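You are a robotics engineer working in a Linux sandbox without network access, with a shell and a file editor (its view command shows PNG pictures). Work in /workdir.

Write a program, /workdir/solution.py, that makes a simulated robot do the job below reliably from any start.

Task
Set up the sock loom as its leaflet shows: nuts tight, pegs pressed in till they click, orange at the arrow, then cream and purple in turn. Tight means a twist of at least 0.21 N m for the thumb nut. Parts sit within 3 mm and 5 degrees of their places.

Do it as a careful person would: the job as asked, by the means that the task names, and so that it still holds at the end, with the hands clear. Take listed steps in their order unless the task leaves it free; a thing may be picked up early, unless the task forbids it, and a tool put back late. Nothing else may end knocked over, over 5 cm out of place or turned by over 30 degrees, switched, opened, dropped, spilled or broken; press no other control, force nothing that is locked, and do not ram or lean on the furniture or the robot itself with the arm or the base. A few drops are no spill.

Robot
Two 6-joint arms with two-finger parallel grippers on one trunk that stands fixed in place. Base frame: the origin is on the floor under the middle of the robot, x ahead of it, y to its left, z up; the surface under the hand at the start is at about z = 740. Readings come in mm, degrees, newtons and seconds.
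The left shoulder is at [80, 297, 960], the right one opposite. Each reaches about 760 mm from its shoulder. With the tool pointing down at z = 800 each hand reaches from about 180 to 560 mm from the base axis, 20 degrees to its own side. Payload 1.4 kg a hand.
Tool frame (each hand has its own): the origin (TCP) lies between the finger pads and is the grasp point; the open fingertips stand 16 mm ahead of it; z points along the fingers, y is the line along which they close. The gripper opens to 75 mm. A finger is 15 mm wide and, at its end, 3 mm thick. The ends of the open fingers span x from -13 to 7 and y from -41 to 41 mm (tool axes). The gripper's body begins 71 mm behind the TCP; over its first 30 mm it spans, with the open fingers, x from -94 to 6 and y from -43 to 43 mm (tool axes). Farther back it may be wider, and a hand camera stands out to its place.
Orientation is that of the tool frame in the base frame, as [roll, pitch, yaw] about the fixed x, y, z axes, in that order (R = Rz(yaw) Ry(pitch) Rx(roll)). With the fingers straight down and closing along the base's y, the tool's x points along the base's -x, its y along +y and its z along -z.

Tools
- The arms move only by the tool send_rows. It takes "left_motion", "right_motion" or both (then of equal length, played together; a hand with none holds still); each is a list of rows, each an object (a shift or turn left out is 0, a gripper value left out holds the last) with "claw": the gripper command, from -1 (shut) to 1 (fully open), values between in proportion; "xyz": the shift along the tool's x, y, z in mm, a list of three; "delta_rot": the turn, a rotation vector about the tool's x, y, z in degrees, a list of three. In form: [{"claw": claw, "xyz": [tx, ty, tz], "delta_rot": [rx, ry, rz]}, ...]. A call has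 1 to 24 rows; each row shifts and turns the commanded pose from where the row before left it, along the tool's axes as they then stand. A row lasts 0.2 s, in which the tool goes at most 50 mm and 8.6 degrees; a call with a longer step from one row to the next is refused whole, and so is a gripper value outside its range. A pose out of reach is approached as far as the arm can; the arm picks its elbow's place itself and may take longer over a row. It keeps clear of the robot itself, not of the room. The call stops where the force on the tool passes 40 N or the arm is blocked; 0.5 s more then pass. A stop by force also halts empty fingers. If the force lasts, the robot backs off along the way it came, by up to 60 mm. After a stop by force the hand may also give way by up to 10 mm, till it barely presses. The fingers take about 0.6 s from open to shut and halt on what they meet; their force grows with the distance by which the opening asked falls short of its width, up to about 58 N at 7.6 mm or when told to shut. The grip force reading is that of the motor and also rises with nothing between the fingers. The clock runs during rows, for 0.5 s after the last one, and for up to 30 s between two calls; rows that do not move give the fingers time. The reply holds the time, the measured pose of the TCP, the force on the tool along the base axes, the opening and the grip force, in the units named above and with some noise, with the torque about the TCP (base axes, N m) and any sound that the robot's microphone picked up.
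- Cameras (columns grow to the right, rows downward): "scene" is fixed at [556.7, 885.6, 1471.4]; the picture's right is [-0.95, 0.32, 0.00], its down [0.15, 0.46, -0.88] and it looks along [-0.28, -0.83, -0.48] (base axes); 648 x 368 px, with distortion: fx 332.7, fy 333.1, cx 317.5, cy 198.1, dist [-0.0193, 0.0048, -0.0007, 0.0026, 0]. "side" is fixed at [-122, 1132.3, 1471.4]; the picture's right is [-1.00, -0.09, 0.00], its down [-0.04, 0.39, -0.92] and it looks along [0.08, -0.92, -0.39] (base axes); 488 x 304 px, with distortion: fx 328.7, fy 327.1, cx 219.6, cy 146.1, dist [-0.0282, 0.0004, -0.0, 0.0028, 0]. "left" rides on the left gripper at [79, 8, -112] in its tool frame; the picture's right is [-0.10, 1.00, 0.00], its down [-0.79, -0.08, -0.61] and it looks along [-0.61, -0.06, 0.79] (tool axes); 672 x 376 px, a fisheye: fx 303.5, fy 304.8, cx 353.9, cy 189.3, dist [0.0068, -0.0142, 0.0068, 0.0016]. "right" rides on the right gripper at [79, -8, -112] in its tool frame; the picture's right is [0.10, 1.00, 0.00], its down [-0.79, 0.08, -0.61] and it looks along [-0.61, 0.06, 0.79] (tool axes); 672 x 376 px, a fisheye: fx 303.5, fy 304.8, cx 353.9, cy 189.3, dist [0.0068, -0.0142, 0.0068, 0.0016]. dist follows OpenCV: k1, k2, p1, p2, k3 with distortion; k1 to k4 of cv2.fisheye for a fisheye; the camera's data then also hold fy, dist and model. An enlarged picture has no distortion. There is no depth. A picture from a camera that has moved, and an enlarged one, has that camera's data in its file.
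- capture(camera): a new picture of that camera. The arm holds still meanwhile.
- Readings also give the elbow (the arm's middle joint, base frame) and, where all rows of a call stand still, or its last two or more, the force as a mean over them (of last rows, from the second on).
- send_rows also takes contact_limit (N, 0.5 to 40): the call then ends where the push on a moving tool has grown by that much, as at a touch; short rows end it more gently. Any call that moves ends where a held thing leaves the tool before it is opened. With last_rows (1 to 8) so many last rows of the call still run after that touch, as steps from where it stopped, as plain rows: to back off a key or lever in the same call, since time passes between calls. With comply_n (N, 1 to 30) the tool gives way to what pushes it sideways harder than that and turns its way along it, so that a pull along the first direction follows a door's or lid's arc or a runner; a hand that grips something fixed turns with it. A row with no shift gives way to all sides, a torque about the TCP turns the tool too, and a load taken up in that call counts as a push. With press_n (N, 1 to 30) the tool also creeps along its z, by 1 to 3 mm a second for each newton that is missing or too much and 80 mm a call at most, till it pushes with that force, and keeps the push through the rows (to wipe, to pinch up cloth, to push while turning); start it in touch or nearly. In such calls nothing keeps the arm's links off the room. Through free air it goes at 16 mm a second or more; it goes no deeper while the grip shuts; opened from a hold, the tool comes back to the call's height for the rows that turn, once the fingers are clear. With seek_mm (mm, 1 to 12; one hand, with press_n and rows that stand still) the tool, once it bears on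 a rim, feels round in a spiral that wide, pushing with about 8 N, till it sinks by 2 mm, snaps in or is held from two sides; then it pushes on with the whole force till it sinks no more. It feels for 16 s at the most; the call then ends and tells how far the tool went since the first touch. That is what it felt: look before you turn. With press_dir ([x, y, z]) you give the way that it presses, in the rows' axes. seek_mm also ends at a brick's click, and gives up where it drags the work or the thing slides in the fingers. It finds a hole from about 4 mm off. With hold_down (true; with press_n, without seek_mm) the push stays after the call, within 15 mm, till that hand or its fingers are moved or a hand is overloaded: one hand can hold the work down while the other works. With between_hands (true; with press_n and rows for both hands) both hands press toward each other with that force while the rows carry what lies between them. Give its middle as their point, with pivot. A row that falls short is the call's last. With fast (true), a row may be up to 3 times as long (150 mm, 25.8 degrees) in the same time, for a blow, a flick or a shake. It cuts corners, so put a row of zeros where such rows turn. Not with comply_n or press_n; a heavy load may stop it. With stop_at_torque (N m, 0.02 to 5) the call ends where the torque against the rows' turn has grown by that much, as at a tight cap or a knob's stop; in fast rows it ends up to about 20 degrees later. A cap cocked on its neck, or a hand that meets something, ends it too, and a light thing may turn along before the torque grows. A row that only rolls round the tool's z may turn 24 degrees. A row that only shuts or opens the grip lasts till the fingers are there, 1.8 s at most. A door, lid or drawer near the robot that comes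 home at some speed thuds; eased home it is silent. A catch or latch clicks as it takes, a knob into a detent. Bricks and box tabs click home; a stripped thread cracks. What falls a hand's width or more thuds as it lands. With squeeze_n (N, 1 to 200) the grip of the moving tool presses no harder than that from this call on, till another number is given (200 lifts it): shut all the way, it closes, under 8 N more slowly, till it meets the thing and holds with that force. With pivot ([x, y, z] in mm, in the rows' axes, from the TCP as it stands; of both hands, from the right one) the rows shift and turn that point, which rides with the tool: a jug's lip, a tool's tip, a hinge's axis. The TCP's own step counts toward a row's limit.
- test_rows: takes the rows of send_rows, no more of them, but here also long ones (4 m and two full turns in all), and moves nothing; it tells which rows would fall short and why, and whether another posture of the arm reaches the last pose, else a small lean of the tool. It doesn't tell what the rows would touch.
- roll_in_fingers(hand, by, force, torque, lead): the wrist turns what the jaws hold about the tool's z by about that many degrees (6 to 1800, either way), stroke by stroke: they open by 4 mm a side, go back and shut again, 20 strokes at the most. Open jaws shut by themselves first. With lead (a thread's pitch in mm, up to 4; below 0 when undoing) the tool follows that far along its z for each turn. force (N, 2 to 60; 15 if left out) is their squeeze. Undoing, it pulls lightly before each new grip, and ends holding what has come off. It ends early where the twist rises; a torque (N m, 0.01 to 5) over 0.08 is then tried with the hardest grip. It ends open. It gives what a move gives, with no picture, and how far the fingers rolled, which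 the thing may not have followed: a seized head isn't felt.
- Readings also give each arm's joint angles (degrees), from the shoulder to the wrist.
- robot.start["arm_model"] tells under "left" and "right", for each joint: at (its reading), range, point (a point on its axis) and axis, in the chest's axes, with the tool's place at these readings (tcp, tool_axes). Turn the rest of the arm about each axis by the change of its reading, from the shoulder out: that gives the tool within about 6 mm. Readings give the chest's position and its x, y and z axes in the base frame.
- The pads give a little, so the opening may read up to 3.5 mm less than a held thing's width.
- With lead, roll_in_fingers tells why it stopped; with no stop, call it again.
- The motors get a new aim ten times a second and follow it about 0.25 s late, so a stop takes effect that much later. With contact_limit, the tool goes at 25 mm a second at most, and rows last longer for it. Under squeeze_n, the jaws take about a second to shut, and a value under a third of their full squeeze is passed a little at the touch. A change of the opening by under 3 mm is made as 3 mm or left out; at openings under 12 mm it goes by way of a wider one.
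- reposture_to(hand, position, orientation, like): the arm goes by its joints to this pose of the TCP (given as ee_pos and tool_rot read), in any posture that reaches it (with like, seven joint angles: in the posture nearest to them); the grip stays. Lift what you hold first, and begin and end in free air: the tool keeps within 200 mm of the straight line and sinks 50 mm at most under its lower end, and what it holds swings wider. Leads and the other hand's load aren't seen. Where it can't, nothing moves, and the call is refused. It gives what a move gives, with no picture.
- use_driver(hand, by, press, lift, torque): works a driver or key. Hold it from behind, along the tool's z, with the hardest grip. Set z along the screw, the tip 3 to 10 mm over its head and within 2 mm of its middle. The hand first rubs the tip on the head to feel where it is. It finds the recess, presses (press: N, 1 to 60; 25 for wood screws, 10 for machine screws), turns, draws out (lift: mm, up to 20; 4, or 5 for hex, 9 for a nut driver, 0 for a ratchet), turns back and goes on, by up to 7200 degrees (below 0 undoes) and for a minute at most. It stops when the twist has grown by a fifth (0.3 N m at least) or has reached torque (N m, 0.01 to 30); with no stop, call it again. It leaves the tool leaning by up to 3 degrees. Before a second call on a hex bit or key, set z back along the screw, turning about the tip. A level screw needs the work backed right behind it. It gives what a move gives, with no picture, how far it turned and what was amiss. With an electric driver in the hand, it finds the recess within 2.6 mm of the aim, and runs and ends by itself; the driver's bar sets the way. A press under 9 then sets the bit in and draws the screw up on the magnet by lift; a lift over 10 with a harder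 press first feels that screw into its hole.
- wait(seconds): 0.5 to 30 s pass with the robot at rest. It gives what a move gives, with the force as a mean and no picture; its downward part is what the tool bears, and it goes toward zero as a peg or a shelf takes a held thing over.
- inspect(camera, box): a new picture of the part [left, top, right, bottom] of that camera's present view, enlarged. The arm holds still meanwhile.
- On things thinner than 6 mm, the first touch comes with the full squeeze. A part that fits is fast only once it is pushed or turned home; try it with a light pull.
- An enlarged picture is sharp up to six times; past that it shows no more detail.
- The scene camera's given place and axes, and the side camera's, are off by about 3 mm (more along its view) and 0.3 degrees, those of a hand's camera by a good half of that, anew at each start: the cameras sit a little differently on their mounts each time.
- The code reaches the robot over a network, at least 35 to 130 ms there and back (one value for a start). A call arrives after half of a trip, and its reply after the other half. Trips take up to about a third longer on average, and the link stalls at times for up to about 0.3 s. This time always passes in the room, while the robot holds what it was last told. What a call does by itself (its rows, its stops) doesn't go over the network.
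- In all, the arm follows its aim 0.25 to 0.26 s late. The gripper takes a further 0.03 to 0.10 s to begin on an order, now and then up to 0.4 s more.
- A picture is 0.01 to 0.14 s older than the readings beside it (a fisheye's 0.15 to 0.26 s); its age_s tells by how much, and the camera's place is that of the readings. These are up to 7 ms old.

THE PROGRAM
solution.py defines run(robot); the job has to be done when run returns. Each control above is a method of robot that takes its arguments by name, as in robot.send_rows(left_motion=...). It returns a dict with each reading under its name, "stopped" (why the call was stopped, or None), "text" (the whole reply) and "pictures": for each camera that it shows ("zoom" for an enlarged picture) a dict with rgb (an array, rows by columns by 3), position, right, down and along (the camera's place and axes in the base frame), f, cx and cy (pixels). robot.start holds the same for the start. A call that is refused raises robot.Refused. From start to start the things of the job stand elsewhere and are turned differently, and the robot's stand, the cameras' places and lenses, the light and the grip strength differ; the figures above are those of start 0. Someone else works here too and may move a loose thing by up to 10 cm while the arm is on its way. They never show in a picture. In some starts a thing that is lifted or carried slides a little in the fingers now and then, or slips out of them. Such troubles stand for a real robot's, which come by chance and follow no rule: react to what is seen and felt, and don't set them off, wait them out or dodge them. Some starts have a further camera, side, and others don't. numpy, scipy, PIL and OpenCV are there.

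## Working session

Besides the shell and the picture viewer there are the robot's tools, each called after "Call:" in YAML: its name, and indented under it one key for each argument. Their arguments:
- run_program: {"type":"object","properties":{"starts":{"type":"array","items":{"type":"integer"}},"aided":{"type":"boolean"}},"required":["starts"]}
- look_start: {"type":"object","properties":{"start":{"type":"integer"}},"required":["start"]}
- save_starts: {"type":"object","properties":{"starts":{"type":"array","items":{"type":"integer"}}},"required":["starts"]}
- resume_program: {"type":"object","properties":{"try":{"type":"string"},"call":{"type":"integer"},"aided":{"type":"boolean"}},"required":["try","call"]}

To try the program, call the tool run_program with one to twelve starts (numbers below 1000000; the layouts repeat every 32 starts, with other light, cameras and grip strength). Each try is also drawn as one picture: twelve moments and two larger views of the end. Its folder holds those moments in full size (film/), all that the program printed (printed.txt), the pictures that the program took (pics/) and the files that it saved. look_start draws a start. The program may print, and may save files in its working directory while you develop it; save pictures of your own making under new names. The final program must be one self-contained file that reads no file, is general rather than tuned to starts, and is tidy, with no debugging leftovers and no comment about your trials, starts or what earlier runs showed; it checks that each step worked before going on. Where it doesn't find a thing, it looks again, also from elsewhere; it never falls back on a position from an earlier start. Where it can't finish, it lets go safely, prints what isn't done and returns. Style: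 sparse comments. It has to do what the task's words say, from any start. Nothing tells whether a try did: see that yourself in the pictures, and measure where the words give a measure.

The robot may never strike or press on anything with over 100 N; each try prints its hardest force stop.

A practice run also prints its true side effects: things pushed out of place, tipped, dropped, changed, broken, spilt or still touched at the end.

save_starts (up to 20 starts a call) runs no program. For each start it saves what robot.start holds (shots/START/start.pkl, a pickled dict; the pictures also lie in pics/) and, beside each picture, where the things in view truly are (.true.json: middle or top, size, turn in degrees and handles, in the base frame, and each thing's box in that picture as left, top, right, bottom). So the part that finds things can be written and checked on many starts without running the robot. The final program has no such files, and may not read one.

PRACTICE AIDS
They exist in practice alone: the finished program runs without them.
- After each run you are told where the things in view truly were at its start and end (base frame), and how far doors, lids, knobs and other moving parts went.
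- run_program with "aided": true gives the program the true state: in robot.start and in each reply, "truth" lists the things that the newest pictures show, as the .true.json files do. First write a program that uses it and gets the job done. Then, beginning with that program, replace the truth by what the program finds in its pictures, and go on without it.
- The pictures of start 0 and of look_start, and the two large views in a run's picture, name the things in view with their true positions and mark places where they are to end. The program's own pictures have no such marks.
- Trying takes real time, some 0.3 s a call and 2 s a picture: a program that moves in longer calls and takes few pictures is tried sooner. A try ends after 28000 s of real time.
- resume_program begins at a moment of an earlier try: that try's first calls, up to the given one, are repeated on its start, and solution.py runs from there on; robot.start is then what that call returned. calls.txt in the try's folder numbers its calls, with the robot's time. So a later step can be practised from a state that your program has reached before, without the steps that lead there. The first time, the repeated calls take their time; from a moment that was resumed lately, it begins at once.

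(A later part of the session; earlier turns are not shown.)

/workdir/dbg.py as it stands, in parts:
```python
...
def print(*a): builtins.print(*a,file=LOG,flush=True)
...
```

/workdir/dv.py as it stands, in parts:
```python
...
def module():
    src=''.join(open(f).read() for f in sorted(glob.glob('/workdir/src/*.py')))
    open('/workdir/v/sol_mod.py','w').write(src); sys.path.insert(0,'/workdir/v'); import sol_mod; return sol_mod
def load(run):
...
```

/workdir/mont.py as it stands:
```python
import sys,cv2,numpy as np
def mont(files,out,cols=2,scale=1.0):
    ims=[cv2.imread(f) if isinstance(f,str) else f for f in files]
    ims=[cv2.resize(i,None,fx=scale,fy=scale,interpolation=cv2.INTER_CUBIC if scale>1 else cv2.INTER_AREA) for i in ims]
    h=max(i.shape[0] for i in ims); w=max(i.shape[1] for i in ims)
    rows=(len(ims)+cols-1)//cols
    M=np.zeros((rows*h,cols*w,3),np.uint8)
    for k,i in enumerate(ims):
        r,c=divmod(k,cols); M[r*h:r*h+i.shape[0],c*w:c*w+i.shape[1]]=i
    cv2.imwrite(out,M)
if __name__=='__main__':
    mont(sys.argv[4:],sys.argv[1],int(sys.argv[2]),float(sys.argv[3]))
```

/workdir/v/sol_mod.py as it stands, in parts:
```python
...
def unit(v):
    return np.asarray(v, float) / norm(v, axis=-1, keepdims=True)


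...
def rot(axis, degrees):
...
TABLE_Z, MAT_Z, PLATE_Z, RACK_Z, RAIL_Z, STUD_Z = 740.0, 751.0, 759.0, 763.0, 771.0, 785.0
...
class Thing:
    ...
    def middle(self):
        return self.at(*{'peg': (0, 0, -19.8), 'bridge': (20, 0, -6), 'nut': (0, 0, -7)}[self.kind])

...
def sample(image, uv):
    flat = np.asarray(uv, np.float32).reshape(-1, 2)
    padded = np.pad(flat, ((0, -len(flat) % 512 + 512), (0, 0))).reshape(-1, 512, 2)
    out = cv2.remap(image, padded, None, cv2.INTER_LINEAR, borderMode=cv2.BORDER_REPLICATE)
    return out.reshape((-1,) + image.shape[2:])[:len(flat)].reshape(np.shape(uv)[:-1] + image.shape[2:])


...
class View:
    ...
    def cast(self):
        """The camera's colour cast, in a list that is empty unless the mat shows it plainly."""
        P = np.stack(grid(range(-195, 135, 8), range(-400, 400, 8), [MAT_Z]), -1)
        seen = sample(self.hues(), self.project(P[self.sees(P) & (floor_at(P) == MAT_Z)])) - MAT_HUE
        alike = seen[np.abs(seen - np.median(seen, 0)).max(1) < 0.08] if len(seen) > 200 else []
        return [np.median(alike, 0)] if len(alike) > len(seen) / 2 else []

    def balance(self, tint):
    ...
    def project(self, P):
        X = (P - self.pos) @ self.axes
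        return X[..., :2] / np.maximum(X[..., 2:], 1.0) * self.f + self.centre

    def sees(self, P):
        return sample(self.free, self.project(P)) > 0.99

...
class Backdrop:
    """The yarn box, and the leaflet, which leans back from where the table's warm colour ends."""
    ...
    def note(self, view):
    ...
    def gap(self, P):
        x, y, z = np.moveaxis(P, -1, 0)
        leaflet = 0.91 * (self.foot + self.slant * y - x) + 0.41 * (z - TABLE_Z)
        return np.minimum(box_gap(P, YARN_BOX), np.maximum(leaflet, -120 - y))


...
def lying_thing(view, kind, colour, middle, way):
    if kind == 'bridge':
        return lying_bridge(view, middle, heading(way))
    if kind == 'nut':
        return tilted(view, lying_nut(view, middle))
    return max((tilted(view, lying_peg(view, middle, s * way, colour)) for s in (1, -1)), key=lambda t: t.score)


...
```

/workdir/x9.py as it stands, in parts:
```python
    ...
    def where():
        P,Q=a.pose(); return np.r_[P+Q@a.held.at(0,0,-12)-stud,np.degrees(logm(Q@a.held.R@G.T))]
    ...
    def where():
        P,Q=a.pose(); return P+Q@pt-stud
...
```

View /workdir/v/a.png

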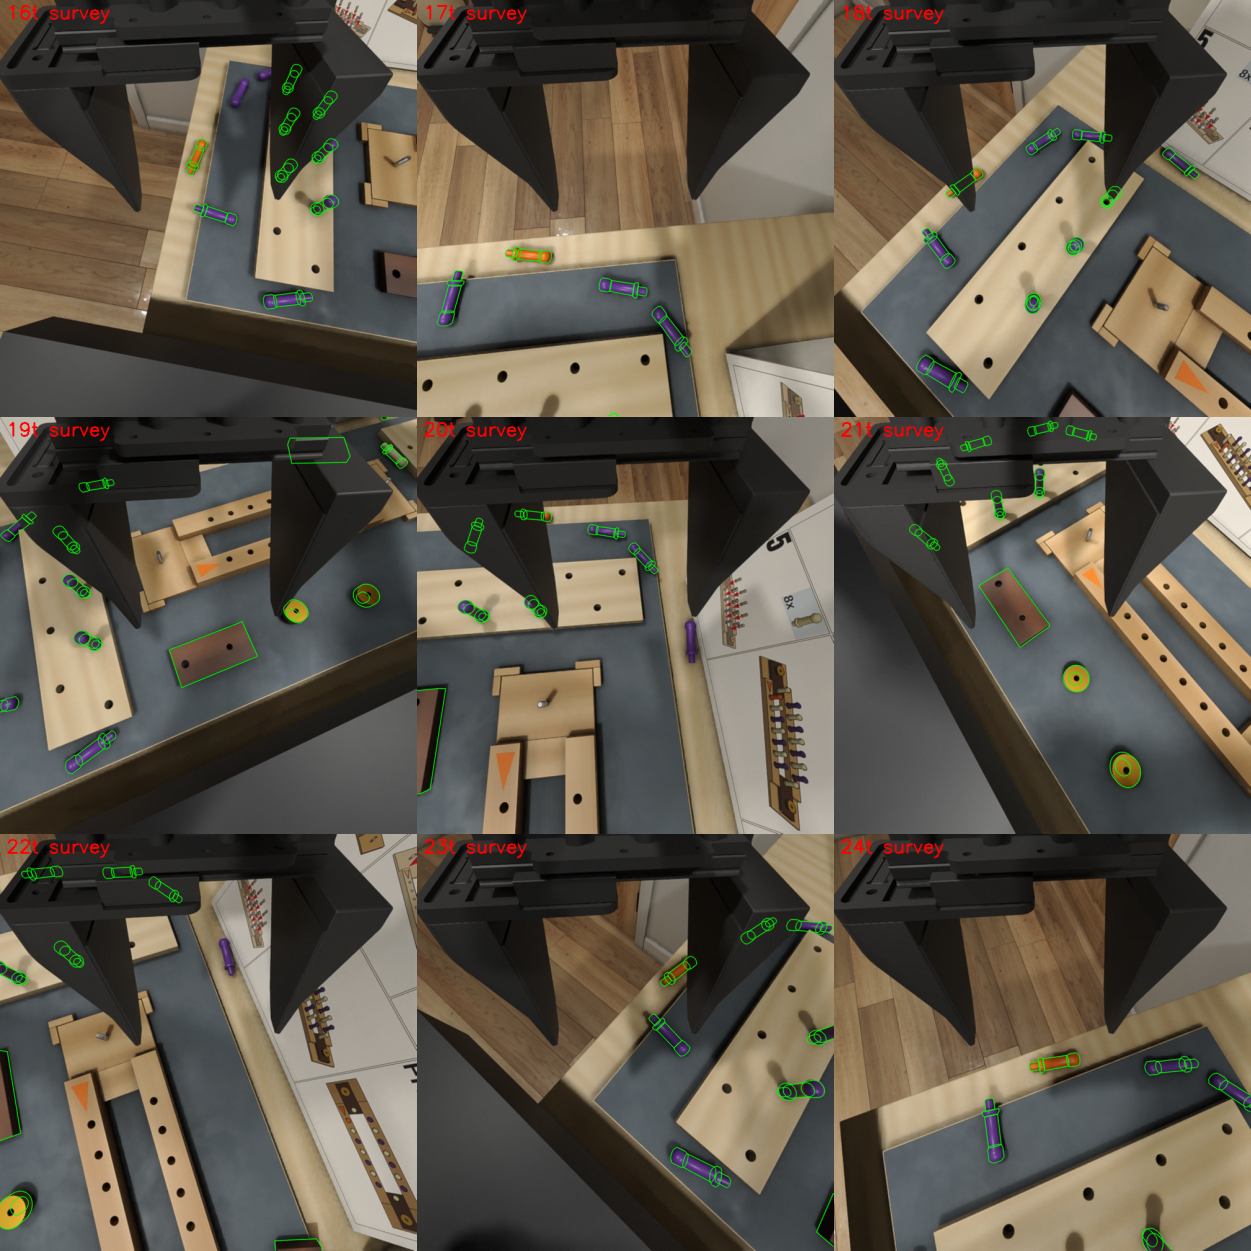

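```bash
cd /workdir && cat t19.py; cat src/b_world.py
```

```text
# replay the first surveys of a run with the present detection
import dv,numpy as np,glob,sys
S=dv.module()
from sol_mod import *
np.set_printoptions(precision=2,suppress=True,linewidth=170)
class A: held=None
for run in sys.argv[1:]:
    V=dv.load(run.split('/')[-1]); job=Job.__new__(Job); job.things=[peg_in(h,None,0.0) for h in RACK_HOLES]; job.backdrop=Backdrop(); job.arm=A(); job.searches=dict.fromkeys(PLACES,0)
    casts={'left':[np.zeros(2)],'right':[np.zeros(2)]}; n=0
    for d in V[:34]:
        if d['tag']!='survey' and n: break
        view=dv.view(S,d)
        if d['holes']>0: casts[d['hand']]+=view.cast()
        if d['tag']!='survey': continue
        n+=1
        view.balance(np.median(casts[d['hand']],0))
        if d['holes']>0: job.backdrop.note(view)
        job.note_standing(view); job.note_lying(view)
    print(run[-12:],n,[(len(c),np.median(c,0)) for c in casts.values()],[len(job.loose(c)) for c in list(PLACES)+[None]],[(t.colour,np.round(t.middle()).tolist(),round(float(t.score),2),t.trust) for t in job.lying() if t.score<.6])
# ---------------------------------------------------------------- the kit and the hand

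TABLE_Z, MAT_Z, PLATE_Z, RACK_Z, RAIL_Z, STUD_Z = 740.0, 751.0, 759.0, 763.0, 771.0, 785.0


def mirrored(x0, x1, y0, y1, top):
    return [(x0, x1, y0, y1, top), (x0, x1, -y1, -y0, top)]


MAT = (-198.7, 138.9, -409, 409, MAT_Z)
RACKS = mirrored(-165.4, 113.4, 255, 340, RACK_Z)
RAILS = [(-50, -22, -140, 140, RAIL_Z), (22, 50, -140, 140, RAIL_Z)]
PLATES = mirrored(-50, 50, 140, 205, PLATE_Z) + mirrored(-22, 22, 107, 140, PLATE_Z)
BRACKETS = mirrored(-58, -30, 186, 213, PLATE_Z) + mirrored(30, 58, 186, 213, PLATE_Z)
GROUND = np.array([(-240, 500, -900, 450, TABLE_Z), MAT] + RACKS + RAILS + PLATES + BRACKETS, float)
YARN_BOX = np.array([(172, 500, -445, -130, 820)], float)
TRUNK = np.array([(-100, 160, -420, 420, 850)], float)  # the robot's plate, in the base frame
STUDS = np.array([(0, 173, STUD_Z), (0, -173, STUD_Z)])
RAIL_HOLES = np.array([(x, y, RAIL_Z) for x in (-33, 33) for y in range(90, -91, -30)])
RACK_HOLES = np.array([(x + 68 * k, s * y, RACK_Z) for s in (1, -1) for x, y in ((-145, 275), (-111, 320)) for k in range(4)])
HOLES = np.vstack([RAIL_HOLES, RACK_HOLES])


def lathe(*profile):
    t = np.radians(np.arange(0, 360, 15))
    return np.vstack([np.c_[r * np.cos(t), r * np.sin(t), np.full(len(t), z)] for z, r in profile])


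def block(x0, x1, y0, y1, top, bottom):
    return np.stack(grid((x0, x1), (y0, y1), (bottom, top)), -1)


# Convex pieces. A peg's origin is its head's middle, with z towards the head; a bridge's is the top of its stud hole,
# with x towards its peg hole; a nut's is the middle of its top.
PEG_TIP, PEG_COLLAR, HEAD, HOLE_SPAN = -45.8, -35.8, 6.5, 54.0
SHAPES = {
    'peg': [lathe((PEG_TIP, 3), (-44.6, 4.05), (PEG_COLLAR, 4.05)), lathe((PEG_COLLAR, 7.5), (-33.3, 7.5), (-31.3, 5.85)),
            lathe((-31.3, 5.85), (-6.3, 5.5)), lathe((-6.3, 5.5), (-3.8, HEAD), (3.7, HEAD), (5.6, 4.2), (6.2, 0.3))],
    'bridge': [block(-26, 66, -21.5, 21.5, 0, -12)],
    'nut': [lathe((-10, 13.85), (0, 13.85)), lathe((-15, 7), (-10, 7))]}


def beads(start, end, radius, count):
    return np.c_[np.linspace(start, end, count), np.full(count, radius)]


BEADS = {
    'peg': np.vstack([beads((0, 0, 0), (0, 0, -34), 7.2, 2), beads((0, 0, -7), (0, 0, -27), 5.8, 5), beads((0, 0, -42), 0, 4, 1)]),
    'bridge': np.vstack([beads((-20, y, -6), (60, y, -6), 6.5, 11) for y in (-15, 0, 15)]),
    'nut': np.c_[lathe((-7.5, 7))[::3], np.full(8, 7.5)]}


class Thing:
    def __init__(self, kind, colour, p, R, score=1.0, seen=1.0, refused=()):
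        self.kind, self.colour, self.p, self.R = kind, colour, np.array(p, float), R
        self.score, self.seen, self.refused = score, seen, refused
        self.fixed, self.trust = False, 1

    def moved(self, p, R):
        return Thing(self.kind, self.colour, p, R, self.score, self.seen, self.refused)

    def swung(self, degrees):
        return self.moved(self.p, rot('y', degrees) @ self.R)

    def carried(self, p, R):
        return self.moved(p + R @ self.p, R @ self.R)

    def within(self, p, R):
        return self.moved(R.T @ (self.p - p), R.T @ self.R)

    def standing(self):
        return self.kind == 'peg' and self.R[2, 2] > 0.8

    def doubtful(self):
        return self.trust < 2 and not self.standing()

    def at(self, *local):
        return self.p + self.R @ local

    def middle(self):
        return self.at(*{'peg': (0, 0, -19.8), 'bridge': (20, 0, -6), 'nut': (0, 0, -7)}[self.kind])

    def foot(self):
        return self.at(0, 0, {'peg': PEG_TIP, 'bridge': -12, 'nut': -15}[self.kind])

    def beads(self):
        return np.c_[place(self.p, self.R, BEADS[self.kind][:, :3]), BEADS[self.kind][:, 3]]


def floor_at(P):
    x, y = P[..., :1], P[..., 1:2]
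    over = (x >= GROUND[:, 0]) & (x <= GROUND[:, 1]) & (y >= GROUND[:, 2]) & (y <= GROUND[:, 3])
    return np.where(over, GROUND[:, 4], TABLE_Z).max(-1)


def on_table(P, inset):
    return (P[..., 0] > -240 + inset) & (P[..., 0] < 230 - inset) & (P[..., 1] > -520 + inset) & (P[..., 1] < 450 - inset)


def over_loom(P, margin=0):
    return np.all(np.abs(P[..., :2]) < np.array([50, 205]) + margin, -1)


def rim(x0, x1, y0, y1, top):
    """Points along the free edges of a box's top, each with its outward normal."""
    corners = np.array([(x0, y0, top), (x1, y0, top), (x1, y1, top), (x0, y1, top)])
    for a, b in zip(corners, np.roll(corners, -1, 0)):
        out = np.cross(unit(b - a), UP)
        yield from (np.r_[P, out] for P in np.linspace(a, b, int(norm(b - a) / 8) + 2)[1:-1] if floor_at(P + 3 * out) < top)


EDGES = np.array([edge for box in RACKS + RAILS + PLATES[:2] + [MAT] for edge in rim(*box)])


def box_gap(P, boxes):
    x, y, z = P[..., :1], P[..., 1:2], P[..., 2:]
    d = [np.maximum(boxes[:, 0] - x, x - boxes[:, 1]), np.maximum(boxes[:, 2] - y, y - boxes[:, 3]), z - boxes[:, 4]]
    outside = np.sqrt(sum(np.maximum(v, 0) ** 2 for v in d))
    return (outside + np.minimum(np.maximum(np.maximum(d[0], d[1]), d[2]), 0)).min(-1)


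def bead_gap(P, things, studs=STUDS):
    spheres = np.vstack([np.zeros((0, 4))] + [beads(s - 3 * UP, s - 19 * UP, 3.5, 5) for s in studs] + [t.beads() for t in things])
    gap = np.full(P.shape[:-1], 40.0)
    low = P[..., 2] < spheres[:, 2].max(initial=0) + 47
    if low.any():
        Q = P[low]
        near = spheres[np.all((spheres[:, :2] > Q[:, :2].min(0) - 47) & (spheres[:, :2] < Q[:, :2].max(0) + 47), 1)]
        squares = (Q ** 2).sum(1)[:, None] - 2 * Q @ near[:, :3].T + (near[:, :3] ** 2).sum(1)
        gap[low] = (np.sqrt(np.abs(squares)) - near[:, 3]).min(1, initial=40.0)
    return gap


def finger(heights):
    """Corners of the finger's cross-sections, with y measured outwards from its pad."""
    z = np.asarray(heights, float)
    back = np.interp(z, (-60, -51, -46, -33, 0, 16), (-97, -97, -75, -50, -20, -7))
    thick = np.interp(z, (-50, -12, 0, 16), (22, 7, 4.7, 2.5))
    return np.vstack([np.c_[6 + (back - 6) * a, thick * b, z] for a in (0, 0.5, 1) for b in (0, 1)])


FINGER = np.vstack([finger((16, 11, 5, -2, -10, -21, -33, -46, -55)), finger((-16, -27, -40, -48.5))[16:]])
HOUSING = np.vstack([block(-97, 6, -45, 45, -58, -100), block(-45, 6, -20, 20, -62, -100),
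                     np.stack(grid((-97, -80), range(-33, 34, 11), [-62]), -1)])
CAMERA_ROOM = block(73, 99, -20, 20, -100, -127)
FINGER_OUTLINE = np.array([(6.3, 7.2, -13.7), (6.3, 5, -1.7), (6.3, 2.3, 14.3), (6.3, 0, 14.3), (-6.9, 0, 14.3), (-19.6, 0, -1.7)])


def hand_points(opening, camera=CAMERA_ROOM):
    sides = np.repeat([1, -1, 0], [len(FINGER), len(FINGER), len(HOUSING) + len(camera)])
    return np.vstack([FINGER, FINGER * [1, -1, 1], HOUSING, camera]) + np.multiply.outer(opening, np.outer(sides, [0, 0.5, 0]))


def camera_mount(hand):
    s = SIDE[hand]
    axes = np.array([[-0.0975 * s, 0.9952, 0], [-0.7867, -0.077 * s, -0.6126], [-0.6097, -0.0597 * s, 0.7903]])
    return np.array([79.05, 7.77 * s, -112.4]), expm(logm(axes.T))


def camera_shell(hand):
    cube = np.stack(grid(*[(-13, 0, 13)] * 3), -1)
    return place(np.array([84, 8 * SIDE[hand], -115.0]), camera_mount(hand)[1], cube[cube.any(1)])
```

```bash
cd /workdir && cat > t40.py <<'E'
# backdrop estimates through a run, and what the gutter peg scores
import dv,numpy as np,glob,sys
S=dv.module()
from sol_mod import *
np.set_printoptions(precision=2,suppress=True,linewidth=170)
run=sys.argv[1]; V=dv.load(run); B=Backdrop()
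casts={'left':[np.zeros(2)],'right':[np.zeros(2)]}
P=np.array([171.3,227.1,746.8])
for d in V[:int(sys.argv[2])]:
    view=dv.view(S,d)
    if d['holes']>0: casts[d['hand']]+=view.cast()
    if d['tag']!='survey': continue
    view.balance(np.median(casts[d['hand']],0))
    n=len(B.feet)
    if d['holes']>0: B.note(view)
    s=''
    if view.sees(P[None]).all():
        t=lying_thing(view,'peg','purple',P,rot('z',-98)[:,0]); s='peg %s s %.2f seen %.2f gap %.1f up %.2f'%(t.middle(),t.score,t.seen,B.gap(t.middle()),unit(view.pos-P)[2])
    print(d['n'],d['holes'],'foot %.1f slant %.2f'%(B.foot,B.slant),B.feet[n:].astype(int).tolist(),s)
E
python3 t40.py 039_start166 41; python3 t40.py 034_start134 24
```

```text
8 3 foot 155.0 slant 0.00 [] 
9 6 foot 155.0 slant 0.00 [] 
10 5 foot 155.0 slant 0.00 [] 
11 6 foot 155.0 slant 0.00 [] 
12 6 foot 155.0 slant 0.00 [] 
13 9 foot 155.0 slant 0.00 [] 
14 14 foot 155.0 slant 0.00 [] 
15 14 foot 155.0 slant 0.00 [[185, -10], [147, 10], [147, 30], [147, 50]] 
16 0 foot 155.0 slant 0.00 [] 
17 4 foot 155.0 slant 0.00 [[180, 270], [179, 290], [179, 310]] 
18 6 foot 184.8 slant -0.02 [[184, 150], [183, 170], [183, 190], [165, 210], [168, 230], [169, 250]] peg [171.7  226.92 746.96] s 0.70 seen 1.00 gap 10.7 up 0.81
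19 10 foot 184.8 slant -0.02 [] 
20 6 foot 147.0 slant 0.00 [[147, 50], [147, 70], [147, 90], [147, 110], [147, 130], [147, 150], [147, 170], [147, 190], [147, 210], [147, 230], [167, 250]] peg [171.13 227.84 746.94] s 0.70 seen 0.96 gap -19.1 up 0.95
21 12 foot 147.0 slant 0.00 [] 
22 9 foot 147.0 slant 0.00 [[147, -10], [185, 10], [147, 30], [147, 50], [147, 70], [147, 90], [147, 110], [147, 130], [147, 150], [147, 170], [147, 190], [147, 210], [165, 230], [166, 250]] peg [171.16 227.84 747.24] s 0.75 seen 1.00 gap -19.0 up 0.91
23 5 foot 147.0 slant 0.00 [] 
24 5 foot 147.0 slant 0.00 [] 
25 3 foot 147.0 slant 0.00 [] 
26 3 foot 147.0 slant 0.00 [] 
27 4 foot 147.0 slant 0.00 [[147, 150], [148, 170], [182, 190], [164, 210], [166, 230], [168, 250], [180, 270], [179, 290], [179, 310]] peg [171.22 227.23 746.68] s 0.67 seen 1.00 gap -19.3 up 0.94
28 6 foot 147.0 slant 0.00 [] 
29 10 foot 143.0 slant 0.10 [[185, 110], [184, 130], [184, 150], [184, 170], [183, 190]] 
30 14 foot 143.0 slant 0.10 [[187, -10]] 
31 5 foot 147.0 slant 0.00 [[147, -10], [147, 10], [147, 30], [147, 50], [147, 70], [147, 90], [147, 110], [147, 130], [147, 150], [147, 170], [147, 190], [164, 210], [147, 230], [166, 250], [179, 270]] peg [171.3  227.87 747.22] s 0.75 seen 1.00 gap -19.1 up 0.86
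32 0 foot 147.0 slant 0.00 [] 
33 4 foot 147.0 slant 0.00 [] 
34 4 foot 147.0 slant 0.00 [] 
35 4 foot 147.0 slant 0.00 [] 
36 4 foot 147.0 slant 0.00 [] 
37 7 foot 147.0 slant 0.00 [] 
38 10 foot 147.0 slant 0.00 [] 
39 12 foot 147.0 slant 0.00 [[147, -10], [147, 10]] 
8 3 foot 155.0 slant 0.00 [] 
9 6 foot 155.0 slant 0.00 [] 
10 5 foot 155.0 slant 0.00 [] 
11 6 foot 155.0 slant 0.00 [] 
12 6 foot 155.0 slant 0.00 [] 
13 9 foot 155.0 slant 0.00 [] 
14 15 foot 155.0 slant 0.00 [] 
15 14 foot 155.0 slant 0.00 [[185, -10], [185, 10], [185, 30], [185, 50]] 
16 0 foot 155.0 slant 0.00 [] 
17 3 foot 155.0 slant 0.00 [[180, 270], [179, 290], [179, 310]] 
18 6 foot 185.2 slant -0.02 [[184, 150], [183, 170], [183, 190], [165, 210], [168, 230], [170, 250]] peg [171.72 226.82 746.98] s 0.69 seen 1.00 gap 11.0 up 0.81
19 10 foot 185.2 slant -0.02 [] 
20 7 foot 185.0 slant -0.02 [[184, 50], [147, 70], [183, 90], [183, 110], [183, 130], [182, 150], [182, 170], [181, 190], [164, 210], [166, 230], [167, 250]] peg [171.15 227.81 746.94] s 0.72 seen 0.94 gap 11.3 up 0.95
21 12 foot 185.0 slant -0.02 [] 
22 9 foot 185.2 slant -0.02 [[186, -10], [185, 10], [185, 30], [184, 50], [184, 70], [184, 90], [183, 110], [183, 130], [183, 150], [183, 170], [182, 190], [164, 210], [165, 230], [166, 250]] peg [171.26 227.95 747.23] s 0.78 seen 1.00 gap 11.5 up 0.91
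```

```bash
cd /workdir && cat > t41.py <<'E'
# collect the strips beyond the mat from the first surveys of all runs
import dv,numpy as np,glob,sys,pickle,os
S=dv.module()
from sol_mod import *
out={}
for run in sorted(glob.glob('runs/03[2469]_start*')):
    run=run.split('/')[-1]
    try: V=dv.load(run)
    except Exception as e: print(run,e); continue
    L=[]
    for d in V[:140]:
        if d['holes']<=0 or d['tag'] not in('survey','take','lay','swipe','recover'): continue
        if d['pos'][0]<-150: continue
        view=dv.view(S,d)
        P = np.stack(np.meshgrid(np.arange(135, 236), np.arange(-10, 311, 20), TABLE_Z), -1)[:, :, 0]
        ok=view.sees(P) & (unit(view.pos - P)[..., 2] > 0.7)
        if not ok[:,8:40].all(1).any(): continue
        L.append((d['n'],d['tag'],view.pos,sample(view.raw[...,::-1].astype(np.float32), view.project(P)).astype(np.float16),sample(view.rgb, view.project(P)).astype(np.float16),ok))
        if len(L)>24: break
    out[run]=L; print(run,len(L),flush=True)
pickle.dump(out,open('v/strips.pkl','wb'))
E
time python3 t41.py 2>&1 | tr '\n' ';'
```

```text
032_start33 9;032_start34 5;032_start35 7;032_start36 12;032_start37 15;032_start38 16;032_start39 5;032_start40 12;032_start41 25;032_start42 20;032_start45 9;032_start47 16;034_start103 4;034_start111 13;034_start133 15;034_start134 10;034_start137 25;034_start43 12;034_start44 10;034_start46 7;034_start64 8;034_start67 25;034_start72 15;034_start74 9;036_start16 10;036_start17 10;036_start18 10;036_start19 5;036_start20 9;036_start21 8;036_start22 8;036_start23 6;036_start24 22;036_start25 4;036_start26 7;036_start27 9;039_start166 23;039_start19 5;039_start23 5;039_start233 14;039_start25 8;039_start265 11;039_start297 16;039_start48 25;039_start51 5;039_start56 6;039_start57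 14;039_start99 13;
real	0m33.144s
user	0m26.265s
sys	0m1.651s
```

```bash
cd /workdir && cat src/c_view.py
```

```text
# ---------------------------------------------------------------- pictures

MAT_HUE = np.array([-0.1, 0.05])
CONTRAST = np.array([[0.33, 1.5, 0.6], [0.33, 0, -1.2], [0.33, -1.5, 0.6]], np.float32)


def sample(image, uv):
    flat = np.asarray(uv, np.float32).reshape(-1, 2)
    padded = np.pad(flat, ((0, -len(flat) % 512 + 512), (0, 0))).reshape(-1, 512, 2)
    out = cv2.remap(image, padded, None, cv2.INTER_LINEAR, borderMode=cv2.BORDER_REPLICATE)
    return out.reshape((-1,) + image.shape[2:])[:len(flat)].reshape(np.shape(uv)[:-1] + image.shape[2:])


def ramp(value, zero, one):
    return np.clip((value - zero) / (one - zero), 0, 1)


class View:
    def __init__(self, picture, mount, opening):
        self.rgb = cv2.GaussianBlur(picture['rgb'].astype(np.float32), (0, 0), 0.8)
        self.f, self.centre = picture['f'], np.array([picture['cx'], picture['cy']])
        self.pos, self.axes = mount
        free = np.zeros(self.rgb.shape[:2], np.uint8)
        free[3:-3, 3:-3] = 1
        pieces = [(finger(z) + [0, opening / 2, 0]) * [1, s, 1] for z in ((16, 0, -12), (-12, -33, -60)) for s in (1, -1)]
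        for piece in pieces + [block(-97, 8, -62, 62, -60, -100)]:
            cv2.fillConvexPoly(free, cv2.convexHull(self.project(piece).astype(np.int32)), 0)
        self.free = cv2.erode(free, np.ones((int(self.f / 45) | 1,) * 2, np.uint8)).astype(np.float32)

    def hues(self):
        logs = np.log(self.rgb + 8)
        return logs[..., ::2] - logs[..., 1:2]

    def cast(self):
        """The camera's colour cast, in a list that is empty unless the mat shows it plainly."""
        P = np.stack(grid(range(-195, 135, 8), range(-400, 400, 8), [MAT_Z]), -1)
        seen = sample(self.hues(), self.project(P[self.sees(P) & (floor_at(P) == MAT_Z)])) - MAT_HUE
        alike = seen[np.abs(seen - np.median(seen, 0)).max(1) < 0.08] if len(seen) > 200 else []
        return [np.median(alike, 0)] if len(alike) > len(seen) / 2 else []

    def balance(self, tint):
        red, blue = np.moveaxis((self.hues() - tint).astype(np.float32), -1, 0)
        warm, glare = red - blue, 0.25 * ramp(self.rgb[..., 0], 225, 250)
        self.like = {
            'purple': ramp(red + blue, 0.1, 0.45) * ramp(blue, 0, 0.12), 'orange': ramp(red + glare, 0.4, 0.6) * ramp(blue, -0.3, -0.5),
            'cream': ramp(warm, -0.08, 0.03) * ramp(warm, 0.5, 0.35) * ramp(red + blue, 0.1, 0),
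            'brass': np.maximum(ramp(blue, -0.5, -0.8) * ramp(red, 0.55, 0.4), ramp(self.rgb[..., :2].min(2), 225, 245)),
            'brown': ramp(red, 0.02, 0.12) * ramp(red + blue, -0.1, -0.03) * ramp(blue, 0.15, 0.03) * ramp(red, 0.7, 0.55)}

    def slopes(self):
        return np.hypot(*np.gradient(np.log(self.rgb + 14).mean(2)))

    def scale(self, P):
        return self.f / max((P - self.pos) @ self.axes[:, 2], 30.0)

    def project(self, P):
        X = (P - self.pos) @ self.axes
        return X[..., :2] / np.maximum(X[..., 2:], 1.0) * self.f + self.centre

    def sees(self, P):
        return sample(self.free, self.project(P)) > 0.99

    def on_plane(self, uv, z):
        d = (np.asarray(uv, float) - self.centre) / self.f
        ray = np.concatenate([d, np.ones(d.shape[:-1] + (1,))], -1) @ self.axes.T
        return self.pos + ray * ((z - self.pos[2]) / np.minimum(ray[..., 2:], -1e-3))


def pixel_jacobian(f, pos, axes, P, pivot):
    """Pixels of P, and how they move as P shifts and turns about pivot."""
    X = (P - pos) @ axes
    depth = np.maximum(X[:, 2], 30.0)
    uv = X[:, :2] / depth[:, None]
    D = np.zeros((len(P), 2, 3))
    D[:, 0, 0] = D[:, 1, 1] = 1
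    D[:, :, 2] = -uv
    D = D * (f / depth)[:, None, None] @ axes.T
    return uv * f, np.concatenate([D, np.cross((P - pivot)[:, None], D)], 2)


def dark_spots(view):
    red = view.rgb[..., 0]
    size = int(np.clip(15 * view.f / max(view.pos[2] - RAIL_Z, 90), 15, 121)) | 1
    ground = cv2.morphologyEx(red, cv2.MORPH_CLOSE, np.ones((size, size), np.uint8))
    t = np.radians(np.arange(0, 360, 15))
    spots = []
    for level in (0.62, 0.75):
        for contour in cv2.findContours((red < level * ground).astype(np.uint8), cv2.RETR_LIST, cv2.CHAIN_APPROX_NONE)[0]:
            area = cv2.contourArea(contour)
            if not 15 < area < size * size or len(contour) < 8:
                continue
            (x, y), (a, b), turn = cv2.fitEllipse(contour)
            known = any(np.hypot(x - s[0], y - s[1]) < a / 2 for s in spots)
            if known or abs(area / (np.pi * a * b / 4 + 1e-9) - 1) > 0.08 or a < 0.33 * b:
                continue
            pad = 3 + 0.08 * a
            ring = np.c_[(a / 2 + pad) * np.cos(t), (b / 2 + pad) * np.sin(t)] @ rot('z', turn)[:2, :2].T + [x, y]
            rim = sample(view.rgb, ring)
            inside = ring.min() > 0 and np.all(ring.max(0) < np.array(red.shape[::-1]) - 1)
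            if inside and np.all(rim[:, 0] > 0.9 * rim[:, 2]) and rim[:, 0].min() > 0.55 * np.median(rim[:, 0]):
                spots.append((x, y, b))
    return np.array(spots).reshape(-1, 3)


def hole_misfit(view, seen, holes):
    """How the holes' pixels move with the camera, and how far off they are, both in units of their noise."""
    uv, J = pixel_jacobian(view.f, view.pos, view.axes, holes, view.pos)
    return -J.reshape(-1, 6) / 0.3, (seen - view.centre - uv).ravel() / 0.3


def edge_misfit(view, cov, reach):
    """The same for the top edges of the bright wood and the dark mat, where they are foreseen well enough."""
    P, out = EDGES[:, :3], EDGES[:, 3:]
    sight = unit(view.pos - P)
    useful = view.sees(P) & (sight[:, 2] > 0.45) & ((P[:, 2] > MAT_Z) | ((sight * out).sum(1) < -0.05))
    P, out = P[useful], out[useful]
    uv, J = pixel_jacobian(view.f, view.pos, view.axes, P, view.pos)
    normals = unit(apply(J[..., :3], np.cross(UP, out)))[:, ::-1] * [1, -1]
    scale = (normals * apply(J[..., :3], out)).sum(1)
    J = -np.einsum('ij,ijk->ik', normals, J) / scale[:, None]
    t = np.arange(-reach - 0.4, reach + 0.41, 0.1)
    light = sample(view.rgb[..., 0], view.project(P[:, None] + t[:, None] * out[:, None])) + 14
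    drop = (light[:, :-8] - light[:, 8:]) / light.max(1, keepdims=True) * np.where(P[:, 2:] > MAT_Z, 1, -1)
    k = drop.argmax(1)
    good = (drop.max(1) > 0.05 * np.abs(scale).clip(1, 3)) & (k > 0) & (k < drop.shape[1] - 1) & ((J @ cov * J).sum(1) < 2.5 ** 2)
    noise = np.hypot(0.5, 0.8 / scale)
    return (J / noise[:, None])[good], (t[k + 4] / noise)[good]


def match_holes(view, cov, spots):
    """Pairs dark spots with the kit's holes, growing each guess as far as one camera pose explains it."""
    info = np.linalg.inv(cov)

    def predict(d, P):
        pos = view.pos + d[:3]
        uv, J = pixel_jacobian(view.f, pos, expm(d[3:]) @ view.axes, P, pos)
        return uv + view.centre, -J

    def fit(pairs, d, steps):
        seen, holes = np.array(pairs).T
        for _ in range(steps):
            uv, J = predict(d, HOLES[holes])
            J, r = J.reshape(-1, 6) / 0.3, (spots[seen, :2] - uv).ravel() / 0.3
            post = np.linalg.inv(info + J.T @ J)
            step = post @ (J.T @ r - info @ d)
            step /= max(1.0, norm(step[3:]) / 0.2)
            d = d + step
        return d, post, np.sum((r - J @ step) ** 2) + d @ info @ d

    def distances(d, post):
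        uv, J = predict(d, HOLES)
        S = J @ post @ J.transpose(0, 2, 1)
        S = S + np.eye(2) * (0.6 + 0.05 * np.sqrt(S[:, 0, 0] + S[:, 1, 1]))[:, None, None] ** 2
        r = spots[:, None, :2] - uv
        m = np.einsum('ijk,jkl,ijl->ij', r, np.linalg.inv(S), r)
        m[:, (HOLES - view.pos - d[:3]) @ view.axes[:, 2] < 40] = np.inf
        return m, np.log(np.linalg.det(S))

    first = distances(np.zeros(6), cov)[0]
    guesses = []
    for i in np.argsort(1e3 * (first.min(1) > 16) - spots[:, 2])[::max(1, len(spots) // 5)]:
        for j in np.nonzero(first[i] < 16)[0]:
            if any((i, j) in pairs for _, pairs in guesses):
                continue
            pairs, d = [(i, j)], np.zeros(6)
            while True:
                d, post, misfit = fit(pairs, d, 3 if len(pairs) < 3 else 1)
                m, spread = distances(d, post)
                m[[a for a, _ in pairs]] = m[:, [b for _, b in pairs]] = np.inf
                if misfit > 60 + 8 * len(pairs) or m.min() > 14:
                    break
                pairs.append(np.unravel_index(np.where(m <= 14, m + spread, np.inf).argmin(), m.shape))
            d, post, misfit = fit(pairs, d, 3)
            guesses.append((9 * len(pairs) - misfit / 2 + np.linalg.slogdet(post @ info)[1] / 2, pairs))
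    guesses.sort(key=lambda g: -g[0])
    if not guesses or any(score > guesses[0][0] - 5 and not set(pairs) & set(guesses[0][1]) for score, pairs in guesses[1:]):
        return 0.0, []
    return guesses[0]
```

```bash
cd /workdir && cat > t42.py <<'E'
import pickle,numpy as np,cv2
D=pickle.load(open('v/strips.pkl','rb'))
ims=[]
for run in ('039_start166','034_start134','039_start99','039_start48','036_start24','032_start40'):
    row=[]
    for n,tag,pos,raw,rgb,ok in D[run][:9]:
        im=(raw.astype(np.float32)*np.where(ok,1,0.25)[...,None]).clip(0,255).astype(np.uint8)[::-1,:,::-1]
        im=cv2.resize(im,(202,170),interpolation=cv2.INTER_NEAREST); cv2.putText(im,'%d x%.0f'%(n,pos[0]),(2,12),0,.45,(0,0,255),1); row.append(np.pad(im,((0,4),(0,4),(0,0))))
    row+=[row[0]*0]*(9-len(row)); ims.append(np.hstack(row))
cv2.imwrite('v/a.png',np.vstack(ims))
np.set_printoptions(precision=2,suppress=True,linewidth=220)
for n,tag,pos,raw,rgb,ok in D['039_start166'][:6]:
    rgb=rgb.astype(float)+8; w=np.log(rgb[...,0]/rgb[...,2]); r=[i for i in range(17) if ok[i,8:60].all()]
    if r: print(n,pos[0],r[0],w[r[0],:60:2])
E
python3 t42.py
```

```text
15 75.74912900058688 0 [-0.07 -0.07 -0.06  0.18  0.51  0.4   0.4   0.42  0.43  0.43  0.42  0.4   0.38  0.36  0.36  0.36  0.37  0.38  0.39  0.42  0.45  0.46  0.47  0.47  0.47  0.49  0.29  0.13  0.12  0.14]
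17 73.1750226492381 14 [-0.09 -0.08 -0.07  0.14  0.49  0.44  0.44  0.42  0.41  0.38  0.36  0.34  0.34  0.35  0.38  0.41  0.42  0.42  0.42  0.42  0.41  0.39  0.39  0.29  0.1   0.1   0.11  0.09  0.09  0.09]
18 -53.658577396674204 8 [-0.12 -0.12 -0.12 -0.12 -0.1   0.12  0.34  0.37  0.35  0.34  0.34  0.36  0.39  0.42  0.44  0.44  0.43  0.41  0.4   0.38  0.38  0.38  0.37  0.38  0.39  0.28  0.12  0.11  0.11  0.11]
20 76.96081359038493 3 [-0.11 -0.11 -0.1   0.15  0.49  0.31  0.31  0.31  0.32  0.35  0.37  0.36  0.35  0.34  0.32  0.31  0.3   0.31  0.31  0.32  0.33  0.34  0.36  0.38  0.4   0.33  0.11  0.1   0.11  0.1 ]
22 88.17844877182728 0 [-0.1  -0.1  -0.07  0.19  0.49  0.32  0.32  0.33  0.35  0.36  0.35  0.34  0.32  0.31  0.3   0.31  0.31  0.32  0.33  0.35  0.36  0.38  0.38  0.39  0.39  0.4   0.22  0.1   0.1   0.1 ]
27 77.348170700184 8 [-0.11 -0.1  -0.11  0.06  0.5   0.4   0.37  0.34  0.31  0.31  0.32  0.34  0.36  0.38  0.39  0.39  0.39  0.38  0.35  0.34  0.32  0.33  0.34  0.35  0.36  0.12  0.1   0.1   0.1   0.1 ]
```

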